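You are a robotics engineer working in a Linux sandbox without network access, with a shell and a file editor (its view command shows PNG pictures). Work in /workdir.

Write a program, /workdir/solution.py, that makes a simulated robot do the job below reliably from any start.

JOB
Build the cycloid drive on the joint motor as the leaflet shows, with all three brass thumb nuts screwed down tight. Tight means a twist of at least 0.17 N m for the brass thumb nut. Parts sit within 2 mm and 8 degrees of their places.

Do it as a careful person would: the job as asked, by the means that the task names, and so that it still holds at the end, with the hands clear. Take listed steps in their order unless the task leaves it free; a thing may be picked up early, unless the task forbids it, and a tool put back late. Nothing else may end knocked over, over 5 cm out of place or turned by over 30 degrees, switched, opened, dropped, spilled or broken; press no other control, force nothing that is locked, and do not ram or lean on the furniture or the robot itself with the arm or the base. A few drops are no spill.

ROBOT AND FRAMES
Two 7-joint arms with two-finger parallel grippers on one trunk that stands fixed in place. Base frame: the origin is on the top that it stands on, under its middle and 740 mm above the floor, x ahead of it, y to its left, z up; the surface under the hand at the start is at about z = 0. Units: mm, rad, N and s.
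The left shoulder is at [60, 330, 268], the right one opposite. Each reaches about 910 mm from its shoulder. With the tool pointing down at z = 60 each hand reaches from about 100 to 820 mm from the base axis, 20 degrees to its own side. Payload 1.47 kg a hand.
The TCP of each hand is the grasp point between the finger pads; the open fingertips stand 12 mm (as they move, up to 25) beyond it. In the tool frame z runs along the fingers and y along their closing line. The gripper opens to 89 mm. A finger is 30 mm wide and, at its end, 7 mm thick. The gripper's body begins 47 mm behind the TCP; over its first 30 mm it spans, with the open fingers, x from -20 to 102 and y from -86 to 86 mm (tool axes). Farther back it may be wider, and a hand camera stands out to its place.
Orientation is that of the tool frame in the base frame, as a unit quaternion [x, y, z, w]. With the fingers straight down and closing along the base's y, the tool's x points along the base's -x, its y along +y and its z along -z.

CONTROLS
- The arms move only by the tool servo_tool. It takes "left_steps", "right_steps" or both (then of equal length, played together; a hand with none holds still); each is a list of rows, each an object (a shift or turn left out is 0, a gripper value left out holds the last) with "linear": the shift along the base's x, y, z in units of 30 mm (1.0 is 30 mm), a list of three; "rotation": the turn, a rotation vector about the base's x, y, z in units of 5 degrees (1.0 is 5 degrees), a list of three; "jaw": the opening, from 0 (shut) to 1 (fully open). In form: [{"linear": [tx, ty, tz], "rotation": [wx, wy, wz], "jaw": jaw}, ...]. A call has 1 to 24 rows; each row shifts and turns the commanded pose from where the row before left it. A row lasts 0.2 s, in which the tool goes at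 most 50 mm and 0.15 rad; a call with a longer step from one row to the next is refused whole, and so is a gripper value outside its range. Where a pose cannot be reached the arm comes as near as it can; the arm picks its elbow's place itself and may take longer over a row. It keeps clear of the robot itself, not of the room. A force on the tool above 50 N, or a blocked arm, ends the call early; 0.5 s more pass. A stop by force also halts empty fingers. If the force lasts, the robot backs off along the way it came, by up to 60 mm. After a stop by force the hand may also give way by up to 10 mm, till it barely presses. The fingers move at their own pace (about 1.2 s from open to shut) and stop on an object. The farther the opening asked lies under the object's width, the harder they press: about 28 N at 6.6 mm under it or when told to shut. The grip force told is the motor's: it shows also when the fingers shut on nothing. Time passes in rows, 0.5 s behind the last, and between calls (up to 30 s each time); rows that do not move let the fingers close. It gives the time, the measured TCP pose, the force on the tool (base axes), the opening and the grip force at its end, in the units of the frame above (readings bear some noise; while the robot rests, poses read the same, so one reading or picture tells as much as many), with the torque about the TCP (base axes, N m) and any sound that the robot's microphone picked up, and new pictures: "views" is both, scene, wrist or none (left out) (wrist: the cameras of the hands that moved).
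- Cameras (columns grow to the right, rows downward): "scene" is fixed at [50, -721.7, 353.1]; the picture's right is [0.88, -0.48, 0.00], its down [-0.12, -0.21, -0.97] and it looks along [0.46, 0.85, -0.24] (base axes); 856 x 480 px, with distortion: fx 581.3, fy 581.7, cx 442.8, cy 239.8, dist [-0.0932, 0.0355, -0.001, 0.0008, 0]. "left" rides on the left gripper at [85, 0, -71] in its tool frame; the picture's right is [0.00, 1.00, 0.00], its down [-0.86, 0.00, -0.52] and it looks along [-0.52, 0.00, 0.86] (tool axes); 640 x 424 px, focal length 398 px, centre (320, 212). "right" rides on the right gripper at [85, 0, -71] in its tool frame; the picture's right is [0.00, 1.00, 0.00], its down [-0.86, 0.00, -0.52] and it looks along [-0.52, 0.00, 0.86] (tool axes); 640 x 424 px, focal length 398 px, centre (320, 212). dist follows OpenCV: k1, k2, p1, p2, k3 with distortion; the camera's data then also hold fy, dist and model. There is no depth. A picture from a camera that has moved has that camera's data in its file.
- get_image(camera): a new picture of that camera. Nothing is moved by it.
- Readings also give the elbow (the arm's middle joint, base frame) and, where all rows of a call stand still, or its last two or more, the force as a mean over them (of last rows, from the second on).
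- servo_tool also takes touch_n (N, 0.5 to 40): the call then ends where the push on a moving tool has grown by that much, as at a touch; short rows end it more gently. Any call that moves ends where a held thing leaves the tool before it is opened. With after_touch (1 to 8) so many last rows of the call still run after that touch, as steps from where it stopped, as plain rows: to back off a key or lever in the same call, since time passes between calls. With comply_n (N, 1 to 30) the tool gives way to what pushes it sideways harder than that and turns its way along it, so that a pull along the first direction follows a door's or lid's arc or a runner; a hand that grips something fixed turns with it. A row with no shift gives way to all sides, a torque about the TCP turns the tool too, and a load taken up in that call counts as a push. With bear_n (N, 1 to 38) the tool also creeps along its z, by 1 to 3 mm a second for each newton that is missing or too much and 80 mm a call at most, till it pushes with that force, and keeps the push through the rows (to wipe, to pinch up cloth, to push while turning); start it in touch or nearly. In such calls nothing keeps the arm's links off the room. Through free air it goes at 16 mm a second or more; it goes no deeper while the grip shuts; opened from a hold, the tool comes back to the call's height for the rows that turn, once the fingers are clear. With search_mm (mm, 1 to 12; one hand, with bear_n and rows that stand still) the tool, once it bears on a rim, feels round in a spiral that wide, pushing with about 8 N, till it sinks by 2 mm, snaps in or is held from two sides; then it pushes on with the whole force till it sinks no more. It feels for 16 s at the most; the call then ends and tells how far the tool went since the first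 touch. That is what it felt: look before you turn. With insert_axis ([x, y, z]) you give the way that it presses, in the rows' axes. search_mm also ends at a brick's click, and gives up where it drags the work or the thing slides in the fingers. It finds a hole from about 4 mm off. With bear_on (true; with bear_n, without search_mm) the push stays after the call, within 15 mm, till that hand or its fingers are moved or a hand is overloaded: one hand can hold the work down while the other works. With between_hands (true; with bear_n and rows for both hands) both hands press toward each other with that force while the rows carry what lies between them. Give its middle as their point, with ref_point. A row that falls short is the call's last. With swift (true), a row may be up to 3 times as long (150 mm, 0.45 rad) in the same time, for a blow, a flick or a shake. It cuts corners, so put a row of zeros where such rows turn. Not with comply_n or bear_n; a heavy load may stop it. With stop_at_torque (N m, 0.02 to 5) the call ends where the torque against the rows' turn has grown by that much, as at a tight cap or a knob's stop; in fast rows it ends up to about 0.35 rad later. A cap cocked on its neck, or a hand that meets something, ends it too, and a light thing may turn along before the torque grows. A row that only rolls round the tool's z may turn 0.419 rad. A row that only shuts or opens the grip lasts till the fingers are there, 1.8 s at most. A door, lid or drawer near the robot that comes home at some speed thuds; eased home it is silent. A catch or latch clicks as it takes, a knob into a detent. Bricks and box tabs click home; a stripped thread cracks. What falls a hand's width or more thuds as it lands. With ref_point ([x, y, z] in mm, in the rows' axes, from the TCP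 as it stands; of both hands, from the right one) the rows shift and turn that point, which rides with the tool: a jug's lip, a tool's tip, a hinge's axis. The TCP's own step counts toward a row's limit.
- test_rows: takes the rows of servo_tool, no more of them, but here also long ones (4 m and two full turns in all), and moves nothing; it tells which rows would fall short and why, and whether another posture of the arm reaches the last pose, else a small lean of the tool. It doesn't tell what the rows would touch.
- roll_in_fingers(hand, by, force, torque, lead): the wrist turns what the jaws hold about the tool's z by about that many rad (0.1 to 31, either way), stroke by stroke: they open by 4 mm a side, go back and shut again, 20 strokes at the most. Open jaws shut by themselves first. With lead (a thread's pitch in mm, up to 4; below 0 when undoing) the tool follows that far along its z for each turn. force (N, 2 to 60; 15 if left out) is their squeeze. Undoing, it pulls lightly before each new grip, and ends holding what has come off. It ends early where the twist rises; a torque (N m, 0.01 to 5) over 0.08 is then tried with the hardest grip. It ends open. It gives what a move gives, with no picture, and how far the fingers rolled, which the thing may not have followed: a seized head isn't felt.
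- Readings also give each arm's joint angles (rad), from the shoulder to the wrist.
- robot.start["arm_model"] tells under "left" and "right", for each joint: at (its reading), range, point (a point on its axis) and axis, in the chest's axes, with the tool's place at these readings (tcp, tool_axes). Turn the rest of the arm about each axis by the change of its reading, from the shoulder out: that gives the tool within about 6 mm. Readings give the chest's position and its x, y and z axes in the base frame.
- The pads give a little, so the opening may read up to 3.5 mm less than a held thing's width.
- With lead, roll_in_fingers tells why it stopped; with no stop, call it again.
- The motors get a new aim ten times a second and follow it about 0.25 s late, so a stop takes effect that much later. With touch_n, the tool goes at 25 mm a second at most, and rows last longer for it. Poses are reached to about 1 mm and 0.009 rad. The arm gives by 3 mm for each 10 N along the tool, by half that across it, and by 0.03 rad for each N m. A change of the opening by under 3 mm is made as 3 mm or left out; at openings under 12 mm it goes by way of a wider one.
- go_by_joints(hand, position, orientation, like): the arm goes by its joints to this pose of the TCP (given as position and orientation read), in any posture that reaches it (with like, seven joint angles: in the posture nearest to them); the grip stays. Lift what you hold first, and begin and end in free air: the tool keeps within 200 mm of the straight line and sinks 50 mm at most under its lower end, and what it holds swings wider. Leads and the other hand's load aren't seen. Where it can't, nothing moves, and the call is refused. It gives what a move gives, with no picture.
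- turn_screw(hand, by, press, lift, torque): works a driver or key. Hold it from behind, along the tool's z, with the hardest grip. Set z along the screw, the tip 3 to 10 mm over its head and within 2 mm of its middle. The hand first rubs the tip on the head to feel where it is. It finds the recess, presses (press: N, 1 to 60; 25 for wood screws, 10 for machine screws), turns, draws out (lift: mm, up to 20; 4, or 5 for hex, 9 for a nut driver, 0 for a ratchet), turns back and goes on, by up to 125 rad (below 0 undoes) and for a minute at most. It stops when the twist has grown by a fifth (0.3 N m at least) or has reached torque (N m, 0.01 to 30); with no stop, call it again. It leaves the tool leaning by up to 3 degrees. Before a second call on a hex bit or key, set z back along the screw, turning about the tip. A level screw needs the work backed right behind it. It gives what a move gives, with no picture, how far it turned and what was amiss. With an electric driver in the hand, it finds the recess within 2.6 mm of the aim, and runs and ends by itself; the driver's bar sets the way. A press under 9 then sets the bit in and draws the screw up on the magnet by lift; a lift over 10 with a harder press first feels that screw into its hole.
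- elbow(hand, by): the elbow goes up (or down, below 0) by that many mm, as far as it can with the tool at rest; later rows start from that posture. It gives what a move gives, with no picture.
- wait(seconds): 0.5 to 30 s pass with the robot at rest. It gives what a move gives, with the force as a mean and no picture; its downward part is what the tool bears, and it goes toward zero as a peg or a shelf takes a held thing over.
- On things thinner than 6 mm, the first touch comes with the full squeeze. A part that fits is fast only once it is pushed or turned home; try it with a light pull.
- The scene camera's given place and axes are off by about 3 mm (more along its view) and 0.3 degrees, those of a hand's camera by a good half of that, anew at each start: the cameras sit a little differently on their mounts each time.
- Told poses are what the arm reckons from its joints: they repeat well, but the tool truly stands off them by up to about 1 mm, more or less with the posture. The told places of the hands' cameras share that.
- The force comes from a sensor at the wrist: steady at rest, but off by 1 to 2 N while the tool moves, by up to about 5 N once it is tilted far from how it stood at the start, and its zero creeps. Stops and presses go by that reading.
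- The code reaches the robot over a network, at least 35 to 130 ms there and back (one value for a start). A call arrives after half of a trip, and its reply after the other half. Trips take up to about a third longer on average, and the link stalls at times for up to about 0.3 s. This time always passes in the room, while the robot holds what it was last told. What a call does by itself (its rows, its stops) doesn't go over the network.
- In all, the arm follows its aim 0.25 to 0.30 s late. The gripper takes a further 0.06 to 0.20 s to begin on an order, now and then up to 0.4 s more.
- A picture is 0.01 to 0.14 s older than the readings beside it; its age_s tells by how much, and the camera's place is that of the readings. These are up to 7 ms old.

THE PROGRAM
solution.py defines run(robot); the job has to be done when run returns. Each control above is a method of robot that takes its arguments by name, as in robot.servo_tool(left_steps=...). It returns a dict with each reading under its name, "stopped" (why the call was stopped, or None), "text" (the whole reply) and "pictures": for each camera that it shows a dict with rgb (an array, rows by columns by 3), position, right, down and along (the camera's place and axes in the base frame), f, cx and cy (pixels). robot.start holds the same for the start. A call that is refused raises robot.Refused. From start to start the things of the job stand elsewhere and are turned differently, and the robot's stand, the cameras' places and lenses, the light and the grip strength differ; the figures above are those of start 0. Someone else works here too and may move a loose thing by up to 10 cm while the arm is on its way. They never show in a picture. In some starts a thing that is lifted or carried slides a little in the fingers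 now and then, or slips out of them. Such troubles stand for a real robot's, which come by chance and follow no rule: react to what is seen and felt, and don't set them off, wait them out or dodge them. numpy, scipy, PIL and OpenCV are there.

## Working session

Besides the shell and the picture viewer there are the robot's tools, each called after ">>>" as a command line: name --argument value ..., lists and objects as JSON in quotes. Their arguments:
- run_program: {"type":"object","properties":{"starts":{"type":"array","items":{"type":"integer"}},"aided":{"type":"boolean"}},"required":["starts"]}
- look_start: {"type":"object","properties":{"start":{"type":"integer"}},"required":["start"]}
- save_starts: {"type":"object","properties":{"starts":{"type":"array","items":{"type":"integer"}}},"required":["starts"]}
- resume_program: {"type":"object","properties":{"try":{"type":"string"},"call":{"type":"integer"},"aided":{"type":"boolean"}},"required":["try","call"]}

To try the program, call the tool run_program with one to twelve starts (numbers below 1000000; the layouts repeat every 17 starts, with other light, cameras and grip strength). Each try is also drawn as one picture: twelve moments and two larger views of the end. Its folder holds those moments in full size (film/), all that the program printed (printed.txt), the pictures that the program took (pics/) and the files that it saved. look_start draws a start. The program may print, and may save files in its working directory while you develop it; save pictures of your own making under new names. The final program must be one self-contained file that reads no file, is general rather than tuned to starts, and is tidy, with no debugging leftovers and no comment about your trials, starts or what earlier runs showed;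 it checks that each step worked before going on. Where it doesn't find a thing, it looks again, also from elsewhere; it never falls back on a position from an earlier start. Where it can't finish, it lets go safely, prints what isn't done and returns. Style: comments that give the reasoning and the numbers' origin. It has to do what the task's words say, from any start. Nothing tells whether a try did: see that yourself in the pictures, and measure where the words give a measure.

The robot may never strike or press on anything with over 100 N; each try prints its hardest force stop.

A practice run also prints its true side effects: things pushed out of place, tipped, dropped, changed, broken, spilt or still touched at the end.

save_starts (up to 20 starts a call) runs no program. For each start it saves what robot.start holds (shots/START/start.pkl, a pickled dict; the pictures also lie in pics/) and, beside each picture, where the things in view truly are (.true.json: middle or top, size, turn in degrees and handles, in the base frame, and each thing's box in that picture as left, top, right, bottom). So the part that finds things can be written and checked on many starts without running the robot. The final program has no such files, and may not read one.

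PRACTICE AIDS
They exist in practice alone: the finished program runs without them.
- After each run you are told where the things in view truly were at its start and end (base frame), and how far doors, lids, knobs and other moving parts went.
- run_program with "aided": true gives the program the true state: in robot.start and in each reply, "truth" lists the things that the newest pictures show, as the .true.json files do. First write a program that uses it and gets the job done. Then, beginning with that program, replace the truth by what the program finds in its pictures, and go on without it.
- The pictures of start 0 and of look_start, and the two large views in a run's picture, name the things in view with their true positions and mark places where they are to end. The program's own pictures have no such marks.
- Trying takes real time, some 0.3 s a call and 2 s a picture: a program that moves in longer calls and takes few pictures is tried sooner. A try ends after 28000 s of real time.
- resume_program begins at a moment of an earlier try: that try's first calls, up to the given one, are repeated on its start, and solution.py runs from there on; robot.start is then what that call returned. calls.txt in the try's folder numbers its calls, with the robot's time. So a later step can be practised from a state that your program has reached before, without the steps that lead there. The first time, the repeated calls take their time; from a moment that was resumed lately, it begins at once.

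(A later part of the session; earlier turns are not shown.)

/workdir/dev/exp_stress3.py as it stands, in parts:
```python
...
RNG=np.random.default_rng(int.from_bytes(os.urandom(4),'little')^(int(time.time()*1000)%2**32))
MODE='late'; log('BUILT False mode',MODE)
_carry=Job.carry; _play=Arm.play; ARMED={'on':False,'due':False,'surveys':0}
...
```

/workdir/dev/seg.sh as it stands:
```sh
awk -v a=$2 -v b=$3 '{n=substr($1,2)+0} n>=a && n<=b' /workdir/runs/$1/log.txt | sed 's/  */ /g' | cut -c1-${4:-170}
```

>>> run_program --starts '[85,86,87,88,89,90,91,92,93,94,95,96]' --aided true

```text
start 85: the program ran to its end; ended at 864 s after 654 calls; force stops 0; side effects: none; picture: runs/044_start85/film.png
truly, at the start (base frame, mm): bronze roller middle [397.0, 255.0, 7.0], turned -110.0 degrees; bronze roller middle [221.0, 187.0, 7.0], turned 36.0 degrees; bronze roller middle [553.0, 265.0, 7.0], turned 132.0 degrees; bronze roller middle [392.0, 136.0, 7.0], turned -126.0 degrees; bronze roller middle [360.0, 454.0, 7.0], turned 80.0 degrees; bronze roller middle [363.0, 354.0, 7.0], turned -90.0 degrees; bronze roller middle [425.0, 188.0, 7.0], turned -5.0 degrees; small bearing middle [266.0, -175.0, 7.0], turned 74.0 degrees; large bearing middle [488.0, 17.0, 5.0], turned -72.0 degrees; lobed disc middle [332.0, -166.0, 9.0], turned -86.0 degrees; output hub middle [174.0, -219.0, 25.0], turned 143.0 degrees; three-armed cover middle [471.0, -170.0, 9.0], turned -89.0 degrees; brass thumb nut middle [198.0, -113.0, 7.0], turned 128.0 degrees; brass thumb nut middle [421.0, 374.0, 7.0], turned -65.0 degrees; brass thumb nut middle [262.0, 131.0, 7.0], turned -130.0 degrees; cycloid drive leaflet middle [657.0, -69.0, 133.0], turned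 -88.0 degrees
truly, at the end (base frame, mm): bronze roller middle [397.0, 255.0, 7.0], turned -110.0 degrees; bronze roller middle [221.0, 187.0, 7.0], turned 36.0 degrees; bronze roller middle [102.0, 256.0, 7.0], turned 118.0 degrees; bronze roller middle [553.0, 265.0, 7.0], turned 132.0 degrees; bronze roller middle [392.0, 136.0, 7.0], turned -126.0 degrees; bronze roller middle [360.0, 454.0, 7.0], turned 80.0 degrees; bronze roller middle [363.0, 354.0, 7.0], turned -90.0 degrees; lobed disc middle [334.0, 28.0, 55.0], turned -37.0 degrees; output hub middle [335.0, 30.0, 73.0], turned 15.0 degrees; three-armed cover middle [350.0, 29.0, 80.0], turned -90.0 degrees; brass thumb nut middle [198.0, -113.0, 7.0], turned 128.0 degrees; brass thumb nut middle [421.0, 374.0, 7.0], turned -65.0 degrees; brass thumb nut middle [262.0, 131.0, 7.0], turned -130.0 degrees
Not finished: end of test. Still to be put on: {'roller': 8, 'nut': 3}

start 86: the program ran to its end; ended at 873 s after 718 calls; force stops 0; side effects: none; picture: runs/044_start86/film.png
truly, at the start (base frame, mm): bronze roller middle [448.0, 132.0, 7.0], turned -132.0 degrees; bronze roller middle [381.0, 278.0, 7.0], turned -77.0 degrees; bronze roller middle [196.0, 221.0, 7.0], turned -14.0 degrees; bronze roller middle [323.0, 224.0, 7.0], turned -44.0 degrees; bronze roller middle [523.0, 52.0, 7.0], turned -118.0 degrees; bronze roller middle [491.0, -8.0, 7.0], turned -136.0 degrees; bronze roller middle [278.0, 272.0, 7.0], turned 82.0 degrees; bronze roller middle [470.0, 45.0, 7.0], turned 144.0 degrees; small bearing middle [141.0, 55.0, 7.0], turned -31.0 degrees; large bearing middle [136.0, -182.0, 5.0], turned 144.0 degrees; lobed disc middle [347.0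, -124.0, 9.0], turned -70.0 degrees; output hub middle [331.0, -236.0, 25.0], turned 86.0 degrees; three-armed cover middle [474.0, -185.0, 9.0], turned -94.0 degrees; brass thumb nut middle [277.0, 149.0, 7.0], turned -88.0 degrees; brass thumb nut middle [315.0, 415.0, 7.0], turned 179.0 degrees; brass thumb nut middle [208.0, 93.0, 7.0], turned -30.0 degrees
truly, at the end (base frame, mm): bronze roller middle [381.0, 278.0, 7.0], turned -77.0 degrees; bronze roller middle [196.0, 221.0, 7.0], turned -14.0 degrees; bronze roller middle [323.0, 224.0, 7.0], turned -44.0 degrees; bronze roller middle [523.0, 52.0, 7.0], turned -118.0 degrees; bronze roller middle [491.0, -8.0, 7.0], turned -136.0 degrees; bronze roller middle [278.0, 272.0, 7.0], turned 82.0 degrees; bronze roller middle [470.0, 45.0, 7.0], turned 144.0 degrees; large bearing middle [335.0, 30.0, 74.0], turned 154.0 degrees; lobed disc middle [334.0, 26.0, 55.0], turned 14.0 degrees; output hub middle [335.0, 30.0, 73.0], turned 116.0 degrees; three-armed cover middle [350.0, 29.0, 80.0], turned -90.0 degrees; brass thumb nut middle [277.0, 149.0, 7.0], turned -88.0 degrees; brass thumb nut middle [315.0, 415.0, 7.0], turned 179.0 degrees; brass thumb nut middle [208.0, 93.0, 7.0], turned -30.0 degrees
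Not finished: end of test. Still to be put on: {'roller': 8, 'nut': 3}

start 87: the program ran to its end; ended at 978 s after 715 calls; force stops 0; side effects: none; picture: runs/044_start87/film.png
truly, at the start (base frame, mm): bronze roller middle [523.0, 314.0, 7.0], turned -16.0 degrees; bronze roller middle [448.0, 249.0, 7.0], turned 36.0 degrees; bronze roller middle [379.0, 285.0, 7.0], turned -81.0 degrees; bronze roller middle [397.0, 169.0, 7.0], turned 62.0 degrees; bronze roller middle [288.0, 376.0, 7.0], turned 168.0 degrees; bronze roller middle [224.0, 348.0, 7.0], turned -162.0 degrees; bronze roller middle [414.0, 384.0, 7.0], turned 131.0 degrees; bronze roller middle [487.0, 314.0, 7.0], turned 155.0 degrees; small bearing middle [142.0, -224.0, 7.0], turned 144.0 degrees; large bearing middle [297.0, -312.0, 5.0], turned 156.0 degrees; lobed disc middle [480.0, 131.0, 9.0], turned 68.0 degrees; output hub middle [174.0, -156.0, 25.0], turned 163.0 degrees; three-armed cover middle [435.0, -174.0, 9.0], turned -19.0 degrees; brass thumb nut middle [456.0, 47.0, 7.0], turned -59.0 degrees; brass thumb nut middle [220.0, 114.0, 7.0], turned 155.0 degrees; brass thumb nut middle [347.0, 469.0, 7.0], turned -142.0 degrees
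truly, at the end (base frame, mm): bronze roller middle [523.0, 314.0, 7.0], turned -16.0 degrees; bronze roller middle [448.0, 249.0, 7.0], turned 36.0 degrees; bronze roller middle [379.0, 285.0, 7.0], turned -81.0 degrees; bronze roller middle [288.0, 376.0, 7.0], turned 168.0 degrees; bronze roller middle [224.0, 348.0, 7.0], turned -162.0 degrees; bronze roller middle [414.0, 384.0, 7.0], turned 131.0 degrees; bronze roller middle [487.0, 314.0, 7.0], turned 155.0 degrees; lobed disc middle [335.0, 26.0, 55.0], turned 68.0 degrees; output hub middle [335.0, 30.0, 73.0], turned 16.0 degrees; three-armed cover middle [327.0, 44.0, 80.0], turned 30.0 degrees; brass thumb nut middle [456.0, 47.0, 7.0], turned -59.0 degrees; brass thumb nut middle [220.0, 114.0, 7.0], turned 155.0 degrees; brass thumb nut middle [347.0, 469.0, 7.0], turned -142.0 degrees
Not finished: end of test. Still to be put on: {'roller': 8, 'nut': 3}

start 88: the program ran to its end; ended at 430 s after 314 calls; force stops 0; side effects: none; picture: runs/044_start88/film.png
truly, at the start (base frame, mm): bronze roller middle [545.0, 184.0, 7.0], turned 163.0 degrees; bronze roller middle [160.0, 367.0, 7.0], turned 73.0 degrees; bronze roller middle [482.0, 256.0, 7.0], turned 147.0 degrees; bronze roller middle [436.0, 323.0, 7.0], turned -34.0 degrees; bronze roller middle [434.0, 76.0, 7.0], turned -107.0 degrees; bronze roller middle [332.0, 140.0, 7.0], turned -89.0 degrees; bronze roller middle [332.0, 278.0, 7.0], turned 176.0 degrees; bronze roller middle [203.0, 150.0, 7.0], turned -6.0 degrees; small bearing middle [462.0, -9.0, 7.0], turned 89.0 degrees; large bearing middle [400.0, -331.0, 5.0], turned -55.0 degrees; lobed disc middle [218.0, -94.0, 9.0], turned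 160.0 degrees; output hub middle [264.0, -262.0, 25.0], turned 79.0 degrees; three-armed cover middle [478.0, -127.0, 9.0], turned 100.0 degrees; brass thumb nut middle [507.0, -13.0, 7.0], turned 147.0 degrees; brass thumb nut middle [410.0, 199.0, 7.0], turned -161.0 degrees; brass thumb nut middle [174.0, 201.0, 7.0], turned 103.0 degrees
truly, at the end (base frame, mm): bronze roller middle [545.0, 184.0, 7.0], turned 163.0 degrees; bronze roller middle [160.0, 367.0, 7.0], turned 73.0 degrees; bronze roller middle [482.0, 256.0, 7.0], turned 147.0 degrees; bronze roller middle [436.0, 323.0, 7.0], turned -34.0 degrees; bronze roller middle [434.0, 76.0, 7.0], turned -107.0 degrees; bronze roller middle [332.0, 140.0, 7.0], turned -89.0 degrees; bronze roller middle [332.0, 278.0, 7.0], turned 176.0 degrees; bronze roller middle [203.0, 150.0, 7.0], turned -6.0 degrees; small bearing middle [335.0, 27.0, 53.0], turned 59.0 degrees; large bearing middle [400.0, -331.0, 5.0], turned -55.0 degrees; lobed disc middle [244.0, -124.0, 9.0], turned 103.0 degrees; output hub middle [264.0, -262.0, 25.0], turned 79.0 degrees; three-armed cover middle [478.0, -127.0, 9.0], turned 100.0 degrees; brass thumb nut middle [507.0, -13.0, 7.0], turned 147.0 degrees; brass thumb nut middle [410.0, 199.0, 7.0], turned -161.0 degrees; brass thumb nut middle [174.0, 201.0, 7.0], turned 103.0 degrees
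Not finished: GAVE UP. Still to be put on: {'roller': 8, 'hub': 1, 'large bearing': 1, 'cover': 1, 'nut': 3}

start 89: the program ran to its end; ended at 1255 s after 832 calls; force stops 0; side effects: none; picture: runs/044_start89/film.png
truly, at the start (base frame, mm): bronze roller middle [493.0, -87.0, 7.0], turned 83.0 degrees; bronze roller middle [459.0, 246.0, 7.0], turned -134.0 degrees; bronze roller middle [530.0, 175.0, 7.0], turned -61.0 degrees; bronze roller middle [524.0, 136.0, 7.0], turned -28.0 degrees; bronze roller middle [243.0, 232.0, 7.0], turned 103.0 degrees; bronze roller middle [222.0, 302.0, 7.0], turned 145.0 degrees; bronze roller middle [633.0, 230.0, 7.0], turned -45.0 degrees; bronze roller middle [289.0, 250.0, 7.0], turned -132.0 degrees; small bearing middle [522.0, 34.0, 7.0], turned -115.0 degrees; large bearing middle [194.0, -211.0, 5.0], turned -41.0 degrees; lobed disc middle [245.0, 146.0, 9.0], turned 72.0 degrees; output hub middle [238.0, -103.0, 25.0], turned -159.0 degrees; three-armed cover middle [401.0, -148.0, 9.0], turned -87.0 degrees; brass thumb nut middle [371.0, 343.0, 7.0], turned 103.0 degrees; brass thumb nut middle [449.0, 149.0, 7.0], turned 71.0 degrees; brass thumb nut middle [420.0, 260.0, 7.0], turned -174.0 degrees
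truly, at the end (base frame, mm): bronze roller middle [493.0, -87.0, 7.0], turned 83.0 degrees; bronze roller middle [459.0, 246.0, 7.0], turned -134.0 degrees; bronze roller middle [530.0, 175.0, 7.0], turned -61.0 degrees; bronze roller middle [524.0, 136.0, 7.0], turned -28.0 degrees; bronze roller middle [243.0, 232.0, 7.0], turned 103.0 degrees; bronze roller middle [222.0, 302.0, 7.0], turned 145.0 degrees; bronze roller middle [289.0, 250.0, 7.0], turned -132.0 degrees; small bearing middle [355.0, -18.0, 57.0], turned 85.0 degrees; large bearing middle [335.0, 30.0, 74.0], turned 42.0 degrees; lobed disc middle [336.0, 27.0, 55.0], turned 64.0 degrees; output hub middle [335.0, 30.0, 73.0], turned 167.0 degrees; three-armed cover middle [351.0, 30.0, 80.0], turned -90.0 degrees; brass thumb nut middle [371.0, 343.0, 7.0], turned 103.0 degrees; brass thumb nut middle [449.0, 149.0, 7.0], turned 71.0 degrees; brass thumb nut middle [420.0, 260.0, 7.0], turned -174.0 degrees
Not finished: end of test. Still to be put on: {'roller': 8, 'nut': 3}

start 90: the program ran to its end; ended at 928 s after 680 calls; force stops 0; side effects: none; picture: runs/044_start90/film.png
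truly, at the start (base frame, mm): bronze roller middle [304.0, 99.0, 7.0], turned -83.0 degrees; bronze roller middle [175.0, 121.0, 7.0], turned -101.0 degrees; bronze roller middle [399.0, 130.0, 7.0], turned -29.0 degrees; bronze roller middle [292.0, 356.0, 7.0], turned -171.0 degrees; bronze roller middle [466.0, -145.0, 7.0], turned 96.0 degrees; bronze roller middle [223.0, -82.0, 7.0], turned -176.0 degrees; bronze roller middle [205.0, 268.0, 7.0], turned 46.0 degrees; bronze roller middle [481.0, 139.0, 7.0], turned 149.0 degrees; small bearing middle [338.0, -343.0, 7.0], turned 41.0 degrees; large bearing middle [510.0, -24.0, 5.0], turned -77.0 degrees; lobed disc middle [204.0, -177.0, 9.0], turned -154.0 degrees; output hub middle [141.0, -12.0, 25.0], turned 56.0 degrees; three-armed cover middle [458.0, -266.0, 9.0], turned -96.0 degrees; brass thumb nut middle [232.0, 114.0, 7.0], turned 88.0 degrees; brass thumb nut middle [150.0, 233.0, 7.0], turned -90.0 degrees; brass thumb nut middle [212.0, 325.0, 7.0], turned -21.0 degrees
truly, at the end (base frame, mm): bronze roller middle [304.0, 99.0, 7.0], turned -83.0 degrees; bronze roller middle [175.0, 121.0, 7.0], turned -101.0 degrees; bronze roller middle [399.0, 130.0, 7.0], turned -29.0 degrees; bronze roller middle [292.0, 356.0, 7.0], turned -171.0 degrees; bronze roller middle [466.0, -145.0, 7.0], turned 96.0 degrees; bronze roller middle [223.0, -82.0, 7.0], turned -176.0 degrees; bronze roller middle [205.0, 268.0, 7.0], turned 46.0 degrees; bronze roller middle [481.0, 139.0, 7.0], turned 149.0 degrees; large bearing middle [335.0, -21.0, 74.0], turned -96.0 degrees; lobed disc middle [335.0, -22.0, 55.0], turned -90.0 degrees; output hub middle [335.0, -20.0, 73.0], turned 13.0 degrees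; three-armed cover middle [351.0, -21.0, 80.0], turned -90.0 degrees; brass thumb nut middle [232.0, 114.0, 7.0], turned 88.0 degrees; brass thumb nut middle [150.0, 233.0, 7.0], turned -90.0 degrees; brass thumb nut middle [212.0, 325.0, 7.0], turned -21.0 degrees
Not finished: end of test. Still to be put on: {'roller': 8, 'nut': 3}

start 91: the program ran to its end; ended at 453 s after 316 calls; force stops 0; side effects: none; picture: runs/044_start91/film.png
truly, at the start (base frame, mm): bronze roller middle [286.0, 249.0, 7.0], turned 40.0 degrees; bronze roller middle [412.0, 161.0, 7.0], turned 3.0 degrees; bronze roller middle [439.0, 334.0, 7.0], turned 61.0 degrees; bronze roller middle [181.0, 122.0, 7.0], turned -127.0 degrees; bronze roller middle [214.0, -71.0, 7.0], turned 75.0 degrees; bronze roller middle [451.0, -24.0, 7.0], turned 50.0 degrees; bronze roller middle [357.0, 201.0, 7.0], turned -177.0 degrees; bronze roller middle [136.0, 199.0, 7.0], turned 85.0 degrees; small bearing middle [222.0, 50.0, 7.0], turned -180.0 degrees; large bearing middle [161.0, -21.0, 5.0], turned -76.0 degrees; lobed disc middle [238.0, -178.0, 9.0], turned -148.0 degrees; output hub middle [442.0, -303.0, 25.0], turned -87.0 degrees; three-armed cover middle [417.0, -183.0, 9.0], turned 15.0 degrees; brass thumb nut middle [570.0, 298.0, 7.0], turned -166.0 degrees; brass thumb nut middle [469.0, 226.0, 7.0], turned 23.0 degrees; brass thumb nut middle [462.0, 29.0, 7.0], turned 148.0 degrees
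truly, at the end (base frame, mm): bronze roller middle [286.0, 249.0, 7.0], turned 40.0 degrees; bronze roller middle [439.0, 334.0, 7.0], turned 61.0 degrees; bronze roller middle [181.0, 122.0, 7.0], turned -127.0 degrees; bronze roller middle [214.0, -71.0, 7.0], turned 75.0 degrees; bronze roller middle [451.0, -24.0, 7.0], turned 50.0 degrees; bronze roller middle [357.0, 201.0, 7.0], turned -177.0 degrees; bronze roller middle [136.0, 199.0, 7.0], turned 85.0 degrees; large bearing middle [161.0, -21.0, 5.0], turned -76.0 degrees; lobed disc middle [392.0, -98.0, 9.0], turned 5.0 degrees; output hub middle [442.0, -303.0, 25.0], turned -87.0 degrees; three-armed cover middle [417.0, -183.0, 9.0], turned 15.0 degrees; brass thumb nut middle [570.0, 298.0, 7.0], turned -166.0 degrees; brass thumb nut middle [469.0, 226.0, 7.0], turned 23.0 degrees
Not finished: GAVE UP. Still to be put on: {'roller': 8, 'hub': 1, 'large bearing': 1, 'cover': 1, 'nut': 3}

start 92: the program ran to its end; ended at 966 s after 677 calls; force stops 0; side effects: none; picture: runs/044_start92/film.png
truly, at the start (base frame, mm): bronze roller middle [513.0, 153.0, 7.0], turned 140.0 degrees; bronze roller middle [154.0, 377.0, 7.0], turned -79.0 degrees; bronze roller middle [417.0, 346.0, 7.0], turned 89.0 degrees; bronze roller middle [234.0, 119.0, 7.0], turned 41.0 degrees; bronze roller middle [316.0, 421.0, 7.0], turned 105.0 degrees; bronze roller middle [449.0, 231.0, 7.0], turned -173.0 degrees; bronze roller middle [158.0, 63.0, 7.0], turned 61.0 degrees; bronze roller middle [505.0, 92.0, 7.0], turned -112.0 degrees; small bearing middle [459.0, 20.0, 7.0], turned 28.0 degrees; large bearing middle [382.0, -236.0, 5.0], turned -10.0 degrees; lobed disc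 middle [501.0, -83.0, 9.0], turned 169.0 degrees; output hub middle [400.0, -108.0, 25.0], turned 35.0 degrees; three-armed cover middle [246.0, -39.0, 9.0], turned -100.0 degrees; brass thumb nut middle [463.0, 287.0, 7.0], turned -166.0 degrees; brass thumb nut middle [505.0, 6.0, 7.0], turned 107.0 degrees; brass thumb nut middle [297.0, 303.0, 7.0], turned 42.0 degrees
truly, at the end (base frame, mm): bronze roller middle [513.0, 153.0, 7.0], turned 140.0 degrees; bronze roller middle [154.0, 377.0, 7.0], turned -79.0 degrees; bronze roller middle [417.0, 346.0, 7.0], turned 89.0 degrees; bronze roller middle [234.0, 119.0, 7.0], turned 41.0 degrees; bronze roller middle [316.0, 421.0, 7.0], turned 105.0 degrees; bronze roller middle [449.0, 231.0, 7.0], turned -173.0 degrees; bronze roller middle [158.0, 63.0, 7.0], turned 61.0 degrees; bronze roller middle [505.0, 92.0, 7.0], turned -112.0 degrees; large bearing middle [335.0, 130.0, 74.0], turned -41.0 degrees; lobed disc middle [336.0, 128.0, 55.0], turned -90.0 degrees; output hub middle [335.0, 130.0, 73.0], turned 64.0 degrees; three-armed cover middle [351.0, 130.0, 80.0], turned -90.0 degrees; brass thumb nut middle [463.0, 287.0, 7.0], turned -166.0 degrees; brass thumb nut middle [505.0, 6.0, 7.0], turned 107.0 degrees; brass thumb nut middle [297.0, 303.0, 7.0], turned 42.0 degrees; cycloid drive leaflet middle [664.0, 130.0, 133.0], turned -90.0 degrees
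Not finished: end of test. Still to be put on: {'roller': 8, 'nut': 3}

start 93: the program ran to its end; ended at 1106 s after 834 calls; force stops 0; side effects: none; picture: runs/044_start93/film.png
truly, at the start (base frame, mm): bronze roller middle [362.0, 112.0, 7.0], turned -8.0 degrees; bronze roller middle [179.0, 27.0, 7.0], turned -47.0 degrees; bronze roller middle [219.0, 186.0, 7.0], turned -169.0 degrees; bronze roller middle [278.0, 171.0, 7.0], turned 146.0 degrees; bronze roller middle [191.0, -46.0, 7.0], turned 39.0 degrees; bronze roller middle [212.0, -7.0, 7.0], turned 81.0 degrees; bronze roller middle [418.0, 314.0, 7.0], turned -123.0 degrees; bronze roller middle [318.0, 129.0, 7.0], turned 51.0 degrees; small bearing middle [480.0, -165.0, 7.0], turned -70.0 degrees; large bearing middle [235.0, -295.0, 5.0], turned 107.0 degrees; lobed disc middle [494.0, -40.0, 9.0], turned -179.0 degrees; output hub middle [123.0, -213.0, 25.0], turned 66.0 degrees; three-armed cover middle [398.0, -293.0, 9.0], turned -36.0 degrees; brass thumb nut middle [377.0, -136.0, 7.0], turned -143.0 degrees; brass thumb nut middle [190.0, 268.0, 7.0], turned 32.0 degrees; brass thumb nut middle [306.0, 225.0, 7.0], turned 3.0 degrees
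truly, at the end (base frame, mm): bronze roller middle [362.0, 112.0, 7.0], turned -8.0 degrees; bronze roller middle [179.0, 27.0, 7.0], turned -47.0 degrees; bronze roller middle [219.0, 186.0, 7.0], turned -169.0 degrees; bronze roller middle [278.0, 171.0, 7.0], turned 146.0 degrees; bronze roller middle [191.0, -46.0, 7.0], turned 39.0 degrees; bronze roller middle [212.0, -7.0, 7.0], turned 81.0 degrees; bronze roller middle [418.0, 314.0, 7.0], turned -123.0 degrees; bronze roller middle [318.0, 129.0, 7.0], turned 51.0 degrees; large bearing middle [235.0, -295.0, 5.0], turned 107.0 degrees; lobed disc middle [334.0, -23.0, 55.0], turned -38.0 degrees; output hub middle [516.0, -369.0, 21.0], turned -179.0 degrees; three-armed cover middle [327.0, -7.0, 80.0], turned 30.0 degrees; brass thumb nut middle [377.0, -136.0, 7.0], turned -143.0 degrees; brass thumb nut middle [190.0, 268.0, 7.0], turned 32.0 degrees; brass thumb nut middle [306.0, 225.0, 7.0], turned 3.0 degrees
Not finished: end of test. Still to be put on: {'roller': 8, 'large bearing': 1, 'nut': 3}

start 94: the program ran to its end; ended at 1166 s after 791 calls; force stops 0; side effects: none; picture: runs/044_start94/film.png
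truly, at the start (base frame, mm): bronze roller middle [286.0, -186.0, 7.0], turned -135.0 degrees; bronze roller middle [283.0, 81.0, 7.0], turned 161.0 degrees; bronze roller middle [436.0, 47.0, 7.0], turned -27.0 degrees; bronze roller middle [522.0, -46.0, 7.0], turned 87.0 degrees; bronze roller middle [233.0, 250.0, 7.0], turned -108.0 degrees; bronze roller middle [299.0, 304.0, 7.0], turned -176.0 degrees; small bearing middle [326.0, -372.0, 7.0], turned 36.0 degrees; large bearing middle [215.0, -81.0, 5.0], turned -64.0 degrees; lobed disc middle [158.0, 38.0, 9.0], turned -93.0 degrees; output hub middle [147.0, -242.0, 25.0], turned 176.0 degrees; three-armed cover middle [421.0, -329.0, 9.0], turned -85.0 degrees; brass thumb nut middle [380.0, 209.0, 7.0], turned 148.0 degrees; brass thumb nut middle [514.0, 38.0, 7.0], turned -135.0 degrees; brass thumb nut middle [460.0, -91.0, 7.0], turned -94.0 degrees; cycloid drive leaflet middle [648.0, 36.0, 133.0], turned -90.0 degrees
truly, at the end (base frame, mm): bronze roller middle [286.0, -186.0, 7.0], turned -135.0 degrees; bronze roller middle [183.0, 246.0, 7.0], turned 90.0 degrees; bronze roller middle [283.0, 81.0, 7.0], turned 161.0 degrees; bronze roller middle [522.0, -46.0, 7.0], turned 87.0 degrees; bronze roller middle [149.0, 239.0, 7.0], turned -121.0 degrees; bronze roller middle [233.0, 250.0, 7.0], turned -108.0 degrees; bronze roller middle [299.0, 304.0, 7.0], turned -176.0 degrees; large bearing middle [335.0, -71.0, 74.0], turned -122.0 degrees; lobed disc middle [334.0, -72.0, 55.0], turned -89.0 degrees; output hub middle [335.0, -70.0, 73.0], turned -88.0 degrees; three-armed cover middle [350.0, -71.0, 80.0], turned -90.0 degrees; brass thumb nut middle [380.0, 209.0, 7.0],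 turned 148.0 degrees; brass thumb nut middle [514.0, 38.0, 7.0], turned -135.0 degrees; brass thumb nut middle [460.0, -91.0, 7.0], turned -94.0 degrees
Not finished: end of test. Still to be put on: {'roller': 8, 'nut': 3}

start 95: the program ran to its end; ended at 935 s after 681 calls; force stops 0; side effects: none; picture: runs/044_start95/film.png
truly, at the start (base frame, mm): bronze roller middle [290.0, 248.0, 7.0], turned 171.0 degrees; bronze roller middle [388.0, 290.0, 7.0], turned -88.0 degrees; bronze roller middle [335.0, 340.0, 7.0], turned 146.0 degrees; bronze roller middle [328.0, 465.0, 7.0], turned 103.0 degrees; bronze roller middle [176.0, 21.0, 7.0], turned 165.0 degrees; bronze roller middle [288.0, 315.0, 7.0], turned -143.0 degrees; bronze roller middle [266.0, 200.0, 7.0], turned 15.0 degrees; small bearing middle [230.0, 232.0, 7.0], turned -3.0 degrees; large bearing middle [163.0, -91.0, 5.0], turned -59.0 degrees; lobed disc middle [86.0, -200.0, 9.0], turned -9.0 degrees; output hub middle [439.0, 23.0, 25.0], turned -67.0 degrees; three-armed cover middle [340.0, -152.0, 9.0], turned 34.0 degrees; brass thumb nut middle [457.0, 123.0, 7.0], turned 66.0 degrees; brass thumb nut middle [161.0, 95.0, 7.0], turned -116.0 degrees; brass thumb nut middle [271.0, 372.0, 7.0], turned 150.0 degrees; cycloid drive leaflet middle [609.0, 98.0, 133.0], turned -93.0 degrees
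truly, at the end (base frame, mm): bronze roller middle [290.0, 248.0, 7.0], turned 171.0 degrees; bronze roller middle [388.0, 290.0, 7.0], turned -88.0 degrees; bronze roller middle [335.0, 340.0, 7.0], turned 146.0 degrees; bronze roller middle [328.0, 465.0, 7.0], turned 103.0 degrees; bronze roller middle [176.0, 21.0, 7.0], turned 165.0 degrees; bronze roller middle [288.0, 315.0, 7.0], turned -143.0 degrees; bronze roller middle [266.0, 200.0, 7.0], turned 15.0 degrees; bronze roller middle [187.0, 318.0, 7.0], turned 63.0 degrees; large bearing middle [285.0, 80.0, 74.0], turned -88.0 degrees; lobed disc middle [285.0, 76.0, 55.0], turned 64.0 degrees; output hub middle [285.0, 80.0, 73.0], turned 66.0 degrees; three-armed cover middle [277.0, 93.0, 80.0], turned 30.0 degrees; brass thumb nut middle [457.0, 123.0, 7.0], turned 66.0 degrees; brass thumb nut middle [161.0, 95.0, 7.0], turned -116.0 degrees; brass thumb nut middle [271.0, 372.0, 7.0], turned 150.0 degrees; cycloid drive leaflet middle [609.0, 98.0, 133.0], turned -93.0 degrees
Not finished: end of test. Still to be put on: {'roller': 8, 'nut': 3}

start 96: the program ran to its end; ended at 896 s after 664 calls; force stops 0; side effects: none; picture: runs/044_start96/film.png
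truly, at the start (base frame, mm): bronze roller middle [364.0, 208.0, 7.0], turned -11.0 degrees; bronze roller middle [210.0, 3.0, 7.0], turned -70.0 degrees; bronze roller middle [453.0, 75.0, 7.0], turned 84.0 degrees; bronze roller middle [388.0, -135.0, 7.0], turned -157.0 degrees; bronze roller middle [433.0, 153.0, 7.0], turned 140.0 degrees; bronze roller middle [272.0, 277.0, 7.0], turned -14.0 degrees; bronze roller middle [405.0, 203.0, 7.0], turned 24.0 degrees; small bearing middle [146.0, 20.0, 7.0], turned 179.0 degrees; large bearing middle [167.0, -57.0, 5.0], turned 150.0 degrees; lobed disc middle [295.0, -185.0, 9.0], turned 78.0 degrees; output hub middle [157.0, -245.0, 25.0], turned 108.0 degrees; three-armed cover middle [546.0, -267.0, 9.0], turned 19.0 degrees; brass thumb nut middle [351.0, 130.0, 7.0], turned -42.0 degrees; brass thumb nut middle [403.0, 303.0, 7.0], turned -98.0 degrees; brass thumb nut middle [427.0, 256.0, 7.0], turned -38.0 degrees; cycloid drive leaflet middle [630.0, 74.0, 133.0], turned -92.0 degrees
truly, at the end (base frame, mm): bronze roller middle [364.0, 208.0, 7.0], turned -11.0 degrees; bronze roller middle [210.0, 3.0, 7.0], turned -70.0 degrees; bronze roller middle [453.0, 75.0, 7.0], turned 84.0 degrees; bronze roller middle [164.0, 288.0, 7.0], turned 116.0 degrees; bronze roller middle [408.0, -102.0, 7.0], turned -162.0 degrees; bronze roller middle [433.0, 153.0, 7.0], turned 140.0 degrees; bronze roller middle [272.0, 277.0, 7.0], turned -14.0 degrees; bronze roller middle [405.0, 203.0, 7.0], turned 24.0 degrees; large bearing middle [335.0, -20.0, 74.0], turned 142.0 degrees; lobed disc middle [336.0, -23.0, 55.0], turned 167.0 degrees; output hub middle [335.0, -20.0, 73.0], turned -89.0 degrees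; three-armed cover middle [327.0, -7.0, 80.0], turned 31.0 degrees; brass thumb nut middle [351.0, 130.0, 7.0], turned -42.0 degrees; brass thumb nut middle [403.0, 303.0, 7.0], turned -98.0 degrees; brass thumb nut middle [427.0, 256.0, 7.0], turned -38.0 degrees; cycloid drive leaflet middle [630.0, 74.0, 133.0], turned -92.0 degrees
Not finished: end of test. Still to be put on: {'roller': 8, 'nut': 3}
```

```bash
cd /workdir/dev; for d in ../runs/044*; do echo "== $d"; grep "DROPPED\|BUILT False [a-z]\|FAILED\|REFUSED\|blocked\|ELBOW\|fell short\|hunt\|set_aside" $d/log.txt | grep -v "mode" | sed 's/  */ /g; s/BUILT False/OK/; s/ hand .*//; s/yaw.*//' | awk '{$2=""; printf "%s; ", substr($0,1,70)} END{print ""}'; done | cut -c1-1300
```

```text
== ../runs/044_start85
[105  DROPPED small bearing [311.5 -80.9 97.4] 0; [184  OK small bearing; [204  DROPPED disc [ 342.6 -122. 51.4] 0; [271  OK disc; [306  play the arm fell short [ 174.2 -218.9 104.5]; [307  DROPPED hub [ 174.2 -218.9 104.3] 1; [374  set_aside hub [483.69 509.13 36. ] tilt 0.00; [375  REFUSED go_by_joints it found no way there; nothing moved; [421  OK hub; [497  DROPPED large bearing [458.5 14.4 96.8] 0; [554  OK large bearing; [578  DROPPED cover [ 450.2 -152.8 47.5] 0; [645  OK cover; 
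== ../runs/044_start86
[169  set_aside small bearing [194.07 14.85 7. ] tilt 0.00; [194  DROPPED small bearing [222.6 23.1 80.8] 0; [255  OK small bearing; [275  DROPPED disc [ 348.9 -100.1 66.5] 0; [343  OK disc; [362  DROPPED hub [ 341.9 -206.9 102.2] 0; [424  OK hub; [531  set_aside large bearing [ 199.1 -171.05 5. ] tilt 0.00; [556  DROPPED large bearing [ 243.2 -112.7 42.1] 0; [616  OK large bearing; [638  DROPPED cover [ 453.1 -166.1 47.2] 0; [710  OK cover; 
== ../runs/044_start87
[136  set_aside small bearing [ 315.85 -154.96 7. ] tilt 0.00; [192  DROPPED small bearing [ 309.9 -126.6 44.5] 0; [254  OK small bearing; [280  DROPPED disc [380.2 50.6 132. ] 0; [344  OK disc; [366  DROPPED hub [282.7 -55.6 178.2] 1; [444  hunt hub* [273.4 -88.91 14.22] tilt 2.06; [470  set_aside hub [183.2 -13.11 17.1 ] tilt 2.05; [503  set_aside hub [489.17 -36.39 36. ] tilt 0.00; [536  OK hub; [556  DROPPED large bearing [ 346.9 -230.5 43.3] 0; [620  OK large bearing; [642  DROPPED cover [ 428.5 -172.8 47.1] 0; [707  OK cover; 
== ../runs/044_start88
[113  DROPPED small bearing [413.6 8.3 125.6] 0; [176  OK small bearing; [197  DROPPED disc [304.3 -11.2 131. ] 0; [312  FAILED False disc GAVE UP; 
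== ../runs/044_start89
[108  DROPPED small bearing [350. 31.3 115.1] 0; [189  hunt small bearing* [351.35 9.34 56.86] tilt 1.55; [266  hunt small bearing* [272.21 -38.07 4.44] tilt 1.56; [345  hunt small bearing* [405.79 -28.12 7.35] tilt 1.48; [345  FAILED False small bearing GAVE UP; [367  DROPPED disc [269. 118.4 131.7] 0; [434  set_aside disc [183.2 13.11 14. ] tilt 0.00; [470  OK disc; [492  DROPPED hub [254.8 -80.4 117. ] 0; [551  OK hub; [655  set_aside large bearing [ 363.82 -268.41 5. ] tilt 0.00; [674  DROPPED large bearing [ 377.5 -227.9 43.9] 0; [741  OK large bearing; [761  DROPPED cover [ 385.2 -126.5 73.2] 0; [824  OK cover; 
== ../runs/044_start90
[109  DROPPED small bearing [ 352.1 -316.5 44.4] 0; [178  OK small bearing; [205  DROPPED disc [327.5 -36.8 132.2] 0; [293  hunt disc* [302.68 -51.83 81.99] tilt 0.13; [344  set_aside disc [ 332.05 -181.38 14. ] tilt 0.00; [374  OK disc; [434  DROPPED hub [227.9 -43.4 109.8] 0; [493  OK hub; [519  DROPPED large bearing [470.5 -17. 71.8] 0; [589  OK large bearing; [611  DROPPED cover [ 438.2 -229.1 47.7] 0; [676  OK cover; 
== ../runs/044_start91
[106  DROPPED small bearing [229.7 49.3 78.8] 0; [171  OK small bearing; [191  DROPPED disc [324.1 -9.8 132. ] 0; [313  FAILED False disc GAVE UP; 
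== ../runs/044_start92
[105  DROPPED small bearing [364.5 106.5 112.6] 0; [186  hunt small bearing* [387.38 91.15 51.92] tilt 0.02; [208  set_aside small bearing [464.41 53.33 7. ] tilt 0.00; [237  OK small bearing; [264  DROPPED disc [335.2 126.4 104.8] 0; [347  hunt disc* [350.82 116.36 75.89] tilt 0.04; [369  set_aside disc [ 295.87 -133.43 14. ] tilt 0.00; [407  OK disc; [432  DROPPED hub [ 399.5 -108.7 128.1] 1; [496  OK hub; [517  DROPPED large bearing [ 387.1 -222.6 42.6] 0; [582  OK large bearing; [602  DROPPED cover [252.9 2. 67. ] 0; [669  OK cover; 
== ../runs/044_start93
[112  DROPPED small bearing [ 460.2 -135. 44.1] 0; [177  OK small bearing; [201  DROPPED disc [444.5 -29. 133.1] 0; [278  OK disc; [328  set_aside hub [ 517.7 -375.92 36. ] tilt 0.00; [349  DROPPED hub [ 512.3 -340.2 107.8] 0; [416  set_aside hub [ 517.7 -375.92 17.1 ] tilt 2.05; [517  hunt hub* [ 522.42 -386.21 17.29] tilt 2.09; [546  set_aside hub [ 517.7 -375.92 17.1 ] tilt 2.05; [567  set_aside hub [ 517.7 -375.92 17.1 ] tilt 2.05; [599  set_aside hub [ 517.7 -375.92 17.1 ] tilt 2.05; [630  set_aside hub [ 517.7 -375.92 17.1 ] tilt 2.05; [649  set_aside hub [ 517.7 -375.92 17.1 ] tilt 2.05; [681  set_aside hub [ 517.7 -375.92 17.1 ] tilt 2.05; [715  set_aside hub [ 517.7 -375.92 17.1 ] tilt 2.05; [734  set_aside hub [ 517.7 -375.92 17.1 ] tilt 2.05; [734  FAILED False hub the hub could not be put in its place; [762  DROPPED cover [ 397.7 -258.2 48.2] 0; [830  OK cover; 
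== ../runs/044_start94
[93  DROPPED small bearing [ 363.2 -274.8 45.7] 0; [155  OK small bearing; [176  DROPPED disc [194.3 24.1 55.9] 0; [236  OK disc; [266  set_aside hub [ 470.79 -202.93 36. ] tilt 0.00; [288  DROPPED hub [ 471.7 -203.3 127.1] 1; [365  hunt hub* [ 398.43 -157.43 20.11] tilt 2.09; [453  hunt hub* [ 398.38 -157.27 20.36] tilt 2.08; [480  set_aside hub [ 481.43 -415.43 17.1 ] tilt 2.05; [512  set_aside hub [ 510.83 -421.39 36. ] tilt 0.00; [552  OK hub; [573  DROPPED large bearing [292.8 -68.4 132.3] 0; [649  hunt large bearing* [287.11 -68.37 54.55] tilt 0.24; [671  set_aside large bearing [183.2 -13.11 5. ] tilt 0.00; [701  OK large bearing; [721  DROPPED cover [ 408.5 -297. 47.6] 0; [789  OK cover; 
== ../runs/044_start95
[112  DROPPED small bearing [245.5 201. 73.3] 0; [115  play the arm fell short [245. 200.8 297.7]; [169  OK small bearing; [207  set_aside disc [ 393.22 -262.45 14. ] tilt 0.00; [230  DROPPED disc [ 400. -219.8 61.7] 0; [297  OK disc; [321  DROPPED hub [422.6 32.9 129.3] 1; [407  hunt hub* [428.38 86.97 15.94] tilt 2.06; [432  set_aside hub [422.29 -43.03 17.1 ] tilt 2.05; [462  set_aside hub [442.13 211.79 36. ] tilt 0.00; [493  OK hub; [516  DROPPED large bearing [219.1 -36.8 83.9] 0; [581  OK large bearing; [603  DROPPED cover [ 350.7 -150.7 47.2] 0; [673  OK cover; 
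== ../runs/044_start96
[108  DROPPED small bearing [161.7 20.4 44.2] 0; [165  OK small bearing; [186  DROPPED disc [ 310.7 -148.4 95.8] 0; [242  OK disc; [273  set_aside hub [ 345.53 -209.28 36. ] tilt 0.00; [293  DROPPED hub [ 352.1 -177.7 127.3] 1; [380  hunt hub* [ 426.51 -104.28 15.23] tilt 2.06; [406  set_aside hub [ 400.79 -185.92 17.1 ] tilt 2.05; [432  set_aside hub [ 373.16 -197.6 36. ] tilt 0.00; [469  OK hub; [489  DROPPED large bearing [214.4 -36.3 65.9] 0; [553  OK large bearing; [578  DROPPED cover [ 519.5 -205.1 119.8] 0; [660  OK cover; 
```

```bash
cd /workdir/dev; sh seg.sh 044_start93 300 660 150 | grep -v "located\|likeliest\|touch_n\|go_by\|stretch" | awk '/   test|travel no/{t++; last=$0; next} t{print "   ... x" t, substr(last,1,110); t=0} {print}' | head -70
```

```text
[300 358] test left left hand would fall short: row 14, 15, 16, 17, 18, 19 (row 14: the arm would meet the other arm; short by 49.
[301 358] test left left hand would fall short: row 12, 13, 14, 15, 16, 17 (row 12: the arm would meet the other arm; short by 50.
   ... x1 [301 358] travel no left [ 124. -212. 222.1 0.26 0. ]
[303 377] approach hub [ 124. -212. 36.] tilt 0.00 yaw 0.00 right [ 127.12 -206.6 56.16 1.05 -0.3 ] cost -7.7 elbow [-137.9 -374. 486. ] swing 152
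[305 378] identified hub [ 123.01 -212.38 36.04] tilt 0.00 yaw 0.46 share 0.68
[308 382] identified hub [ 122.88 -212.16 35.83] tilt 0.00 yaw 0.45 share 0.67
[315 394] pick hub [ 1.06 0. -20.98] tilt 0.30 yaw -0.62 w 23.6 at [ 132.7 -196.3 99.5]
[328 411] set_aside hub [ 517.7 -375.92 36. ] tilt 0.00 yaw 0.28 hand [ 517.04 -376.75 143.19 0.9 0. ]
[334 416] approach hub [ 517.7 -375.92 36. ] tilt 0.00 yaw 0.28 right [ 517.7 -375.92 57.1 -0. 0. ] cost -12.6 elbow [ 106. -334.1 561.9] swing 1
[336 417] identified hub [ 514.17 -379.27 36.02] tilt 0.00 yaw 0.75 share 0.70
[339 421] identified hub [ 514.43 -379.4 35.89] tilt 0.00 yaw 0.76 share 0.70
[344 430] pick hub [ -0.46 0. -21.21] tilt 0.00 yaw 0.77 w 23.6 at [ 514.6 -379.4 102. ]
[349 434] DROPPED hub [ 512.3 -340.2 107.8] 0
[349 434] travel RAISED Missed()
[381 468] sort_out 14/14 co(390,-305) nu(378,-136) nu(308,224) nu(194,270) ro(178,26) ro(318,130) ro(362,112) ro(278,170) ro(220,186) ro(190,-46) ro(2
[386 484] approach hub [ 486. -340. 36.] tilt 0.00 yaw 0.00 right [ 486. -340. 57.1 -0. 0. ] cost -11.2 elbow [ 75.2 -328.9 564.9] swing 1
[388 485] identified hub [ 464.67 -349.38 17.08] tilt 2.05 yaw -0.10 share 0.68
[391 489] identified hub [ 464.86 -349.63 16.98] tilt 2.05 yaw -0.10 share 0.65
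[392 491] examine REPLAN
[393 493] pick None
[398 499] approach hub [ 464.86 -349.63 16.98] tilt 2.05 yaw -0.10 right [ 471.69 -350.3 40.92 -0.1 0.5 ] cost 10.0 elbow [-102.1 -314. 516.9] swing 1
[400 500] identified hub [ 464.76 -349.75 16.9 ] tilt 2.05 yaw -0.09 share 0.70
[403 507] identified hub [ 464.91 -349.76 16.84] tilt 2.05 yaw -0.09 share 0.72
[409 520] pick hub [-17.38 -0. -17.7 ] tilt 1.55 yaw -0.00 w 53.2 at [ 450.3 -348.9 80.4]
[416 531] set_aside hub [ 517.7 -375.92 17.1 ] tilt 2.05 yaw -1.60 hand [ 518.62 -344.35 111.18 -1.6 0.5 ]
   ... x14 [416 531] travel no right [ 517.09 -396.44 203.25 1.54 0. ]
[418 537] approach hub [ 517.7 -375.92 17.1 ] tilt 2.05 yaw -1.60 right [ 517.5 -382.78 41.04 -1.6 0.5 ] cost 11.4 elbow [ 284.9 -311.9 462. ] swing 6
[420 538] identified hub [ 519.08 -375.43 17.02] tilt 2.05 yaw -1.57 share 0.72
[423 542] identified hub [ 519.06 -375.67 16.9 ] tilt 2.05 yaw -1.57 share 0.64
[429 553] play RAISED Missed()
   ... x1 [429 553] travel no right [ 400. -340. 360. 0. 0.]
[459 595] sort_out 13/14 co(390,-306) nu(308,224) nu(190,268) nu(378,-136) ro(318,128) ro(418,314) ro(278,170) ro(362,112) ro(192,-46) ro(178,26) ro(2
[487 635] sort_out 13/14 co(389,-306) nu(308,224) nu(192,268) nu(378,-136) ro(362,112) ro(318,128) ro(278,170) ro(418,314) ro(190,-46) ro(178,26) ro(2
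[517 677] identified hub* [335.05 -6.15 82.81] tilt 0.04 yaw 0.91 share 0.33
[517 677] identified hub* [347.24 -30.92 72.62] tilt 0.04 yaw 0.21 share 0.30
[517 677] identified hub* [ 522.42 -386.21 17.29] tilt 2.09 yaw -1.40 share 0.67
[517 677] identified hub* [ 522.57 -386.37 18.01] tilt 2.09 yaw -1.33 share 0.52
[517 677] identified hub* [ 522.57 -386.26 18.15] tilt 2.09 yaw -1.33 share 0.54
[517 677] hunt hub* [ 522.42 -386.21 17.29] tilt 2.09 yaw -1.40
[528 716] approach hub* [ 522.42 -386.21 17.29] tilt 2.09 yaw -1.40 right [ 524.24 -396.78 43.99 1.74 0. ] cost 12.1 elbow [ 118. -338.2 559.9] swing 
[530 718] identified hub* [ 521.3 -387.19 8.95] tilt 2.06 yaw -1.41 share 0.78
[533 722] identified hub* [ 520.63 -384.82 15.74] tilt 2.06 yaw -1.41 share 0.76
[538 729] home_in [-0.74 0.74 0.05]
[541 737] pick hub* [ 10.56 -0. -26.61] tilt 2.06 yaw 3.14 w 54.0 at [ 521.9 -395. 87.5]
[546 746] set_aside hub [ 517.7 -375.92 17.1 ] tilt 2.05 yaw -1.74 hand [ 515.91 -386.33 123.76 1.4 0. ]
[550 749] approach hub [ 517.7 -375.92 17.1 ] tilt 2.05 yaw -1.74 right [ 516.76 -381.37 43.25 1.4 0. ] cost 12.8 elbow [ 111.1 -336. 561.2] swing -0
[552 750] identified hub [ 515.32 -374.56 16.97] tilt 2.05 yaw -1.84 share 0.75
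[555 754] identified hub [ 515.21 -374.58 16.89] tilt 2.05 yaw -1.84 share 0.80
[560 763] pick hub [ 5.65 -0. -26.38] tilt 2.05 yaw 3.14 w 53.2 at [ 512.5 -379.5 87.9]
[567 772] set_aside hub [ 517.7 -375.92 17.1 ] tilt 2.05 yaw -1.74 hand [ 516.74 -381.49 123.54 1.4 0. ]
[583 785] approach hub [ 517.7 -375.92 17.1 ] tilt 2.05 yaw -1.74 right [ 516.52 -382.68 41.04 -1.74 0.5 ] cost 19.8 elbow [ 170.1 -312.8 544.1] swing
[585 786] identified hub [ 518.3 -377.6 17.01] tilt 2.05 yaw -1.86 share 0.76
[588 791] identified hub [ 518.51 -377.8 16.95] tilt 2.05 yaw -1.85 share 0.62
[594 802] pick hub [-17.77 0. -17.01] tilt 1.55 yaw -0.00 w 53.2 at [ 518.3 -363.4 80.5]
[599 809] set_aside hub [ 517.7 -375.92 17.1 ] tilt 2.05 yaw -1.60 hand [ 518.6 -345.02 110.76 -1.6 0.5 ]
[615 823] approach hub [ 517.7 -375.92 17.1 ] tilt 2.05 yaw -1.60 right [ 517.33 -388.08 43.63 1.54 -0.45] cost -2.4 elbow [ 136.9 -315. 555. ] swing 
[617 824] identified hub [ 520.45 -374.73 17.05] tilt 2.05 yaw -1.71 share 0.81
[620 828] identified hub [ 520.2 -374.85 16.68] tilt 2.05 yaw -1.71 share 0.81
[625 838] pick hub [ 22.85 0. -18.19] tilt 1.60 yaw -3.14 w 53.2 at [ 517. -367.2 83.3]
[630 846] set_aside hub [ 517.7 -375.92 17.1 ] tilt 2.05 yaw -1.74 hand [ 518.92 -368.84 121.28 1.4 -0.3 ]
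[634 850] approach hub [ 517.7 -375.92 17.1 ] tilt 2.05 yaw -1.74 right [ 514.9 -392.36 45.8 1.4 -0.45] cost 16.3 elbow [ 152.9 -316.1 549.8] swing 13
[636 851] identified hub [ 517.84 -377.75 17.07] tilt 2.05 yaw -1.89 share 0.75
[639 855] identified hub [ 517.8 -377.81 16.84] tilt 2.05 yaw -1.89 share 0.78
[644 864] pick hub [ 26.88 0. -18.83] tilt 1.60 yaw -3.14 w 53.2 at [ 516.1 -374.4 87. ]
[649 872] set_aside hub [ 517.7 -375.92 17.1 ] tilt 2.05 yaw -1.74 hand [ 518.3 -372.45 123.08 1.4 -0.3 ]
[653 876] approach hub [ 517.7 -375.92 17.1 ] tilt 2.05 yaw -1.74 right [ 516.77 -381.37 43.25 1.4 0. ] cost 20.8 elbow [ 109. -335.9 561.9] swing -0
[655 877] identified hub [ 520.89 -376.92 17.06] tilt 2.05 yaw -1.95 share 0.69
[658 881] identified hub [ 520.75 -376.8 17. ] tilt 2.05 yaw -1.94 share 0.74
[659 883] examine REPLAN
[660 884] pick None
```

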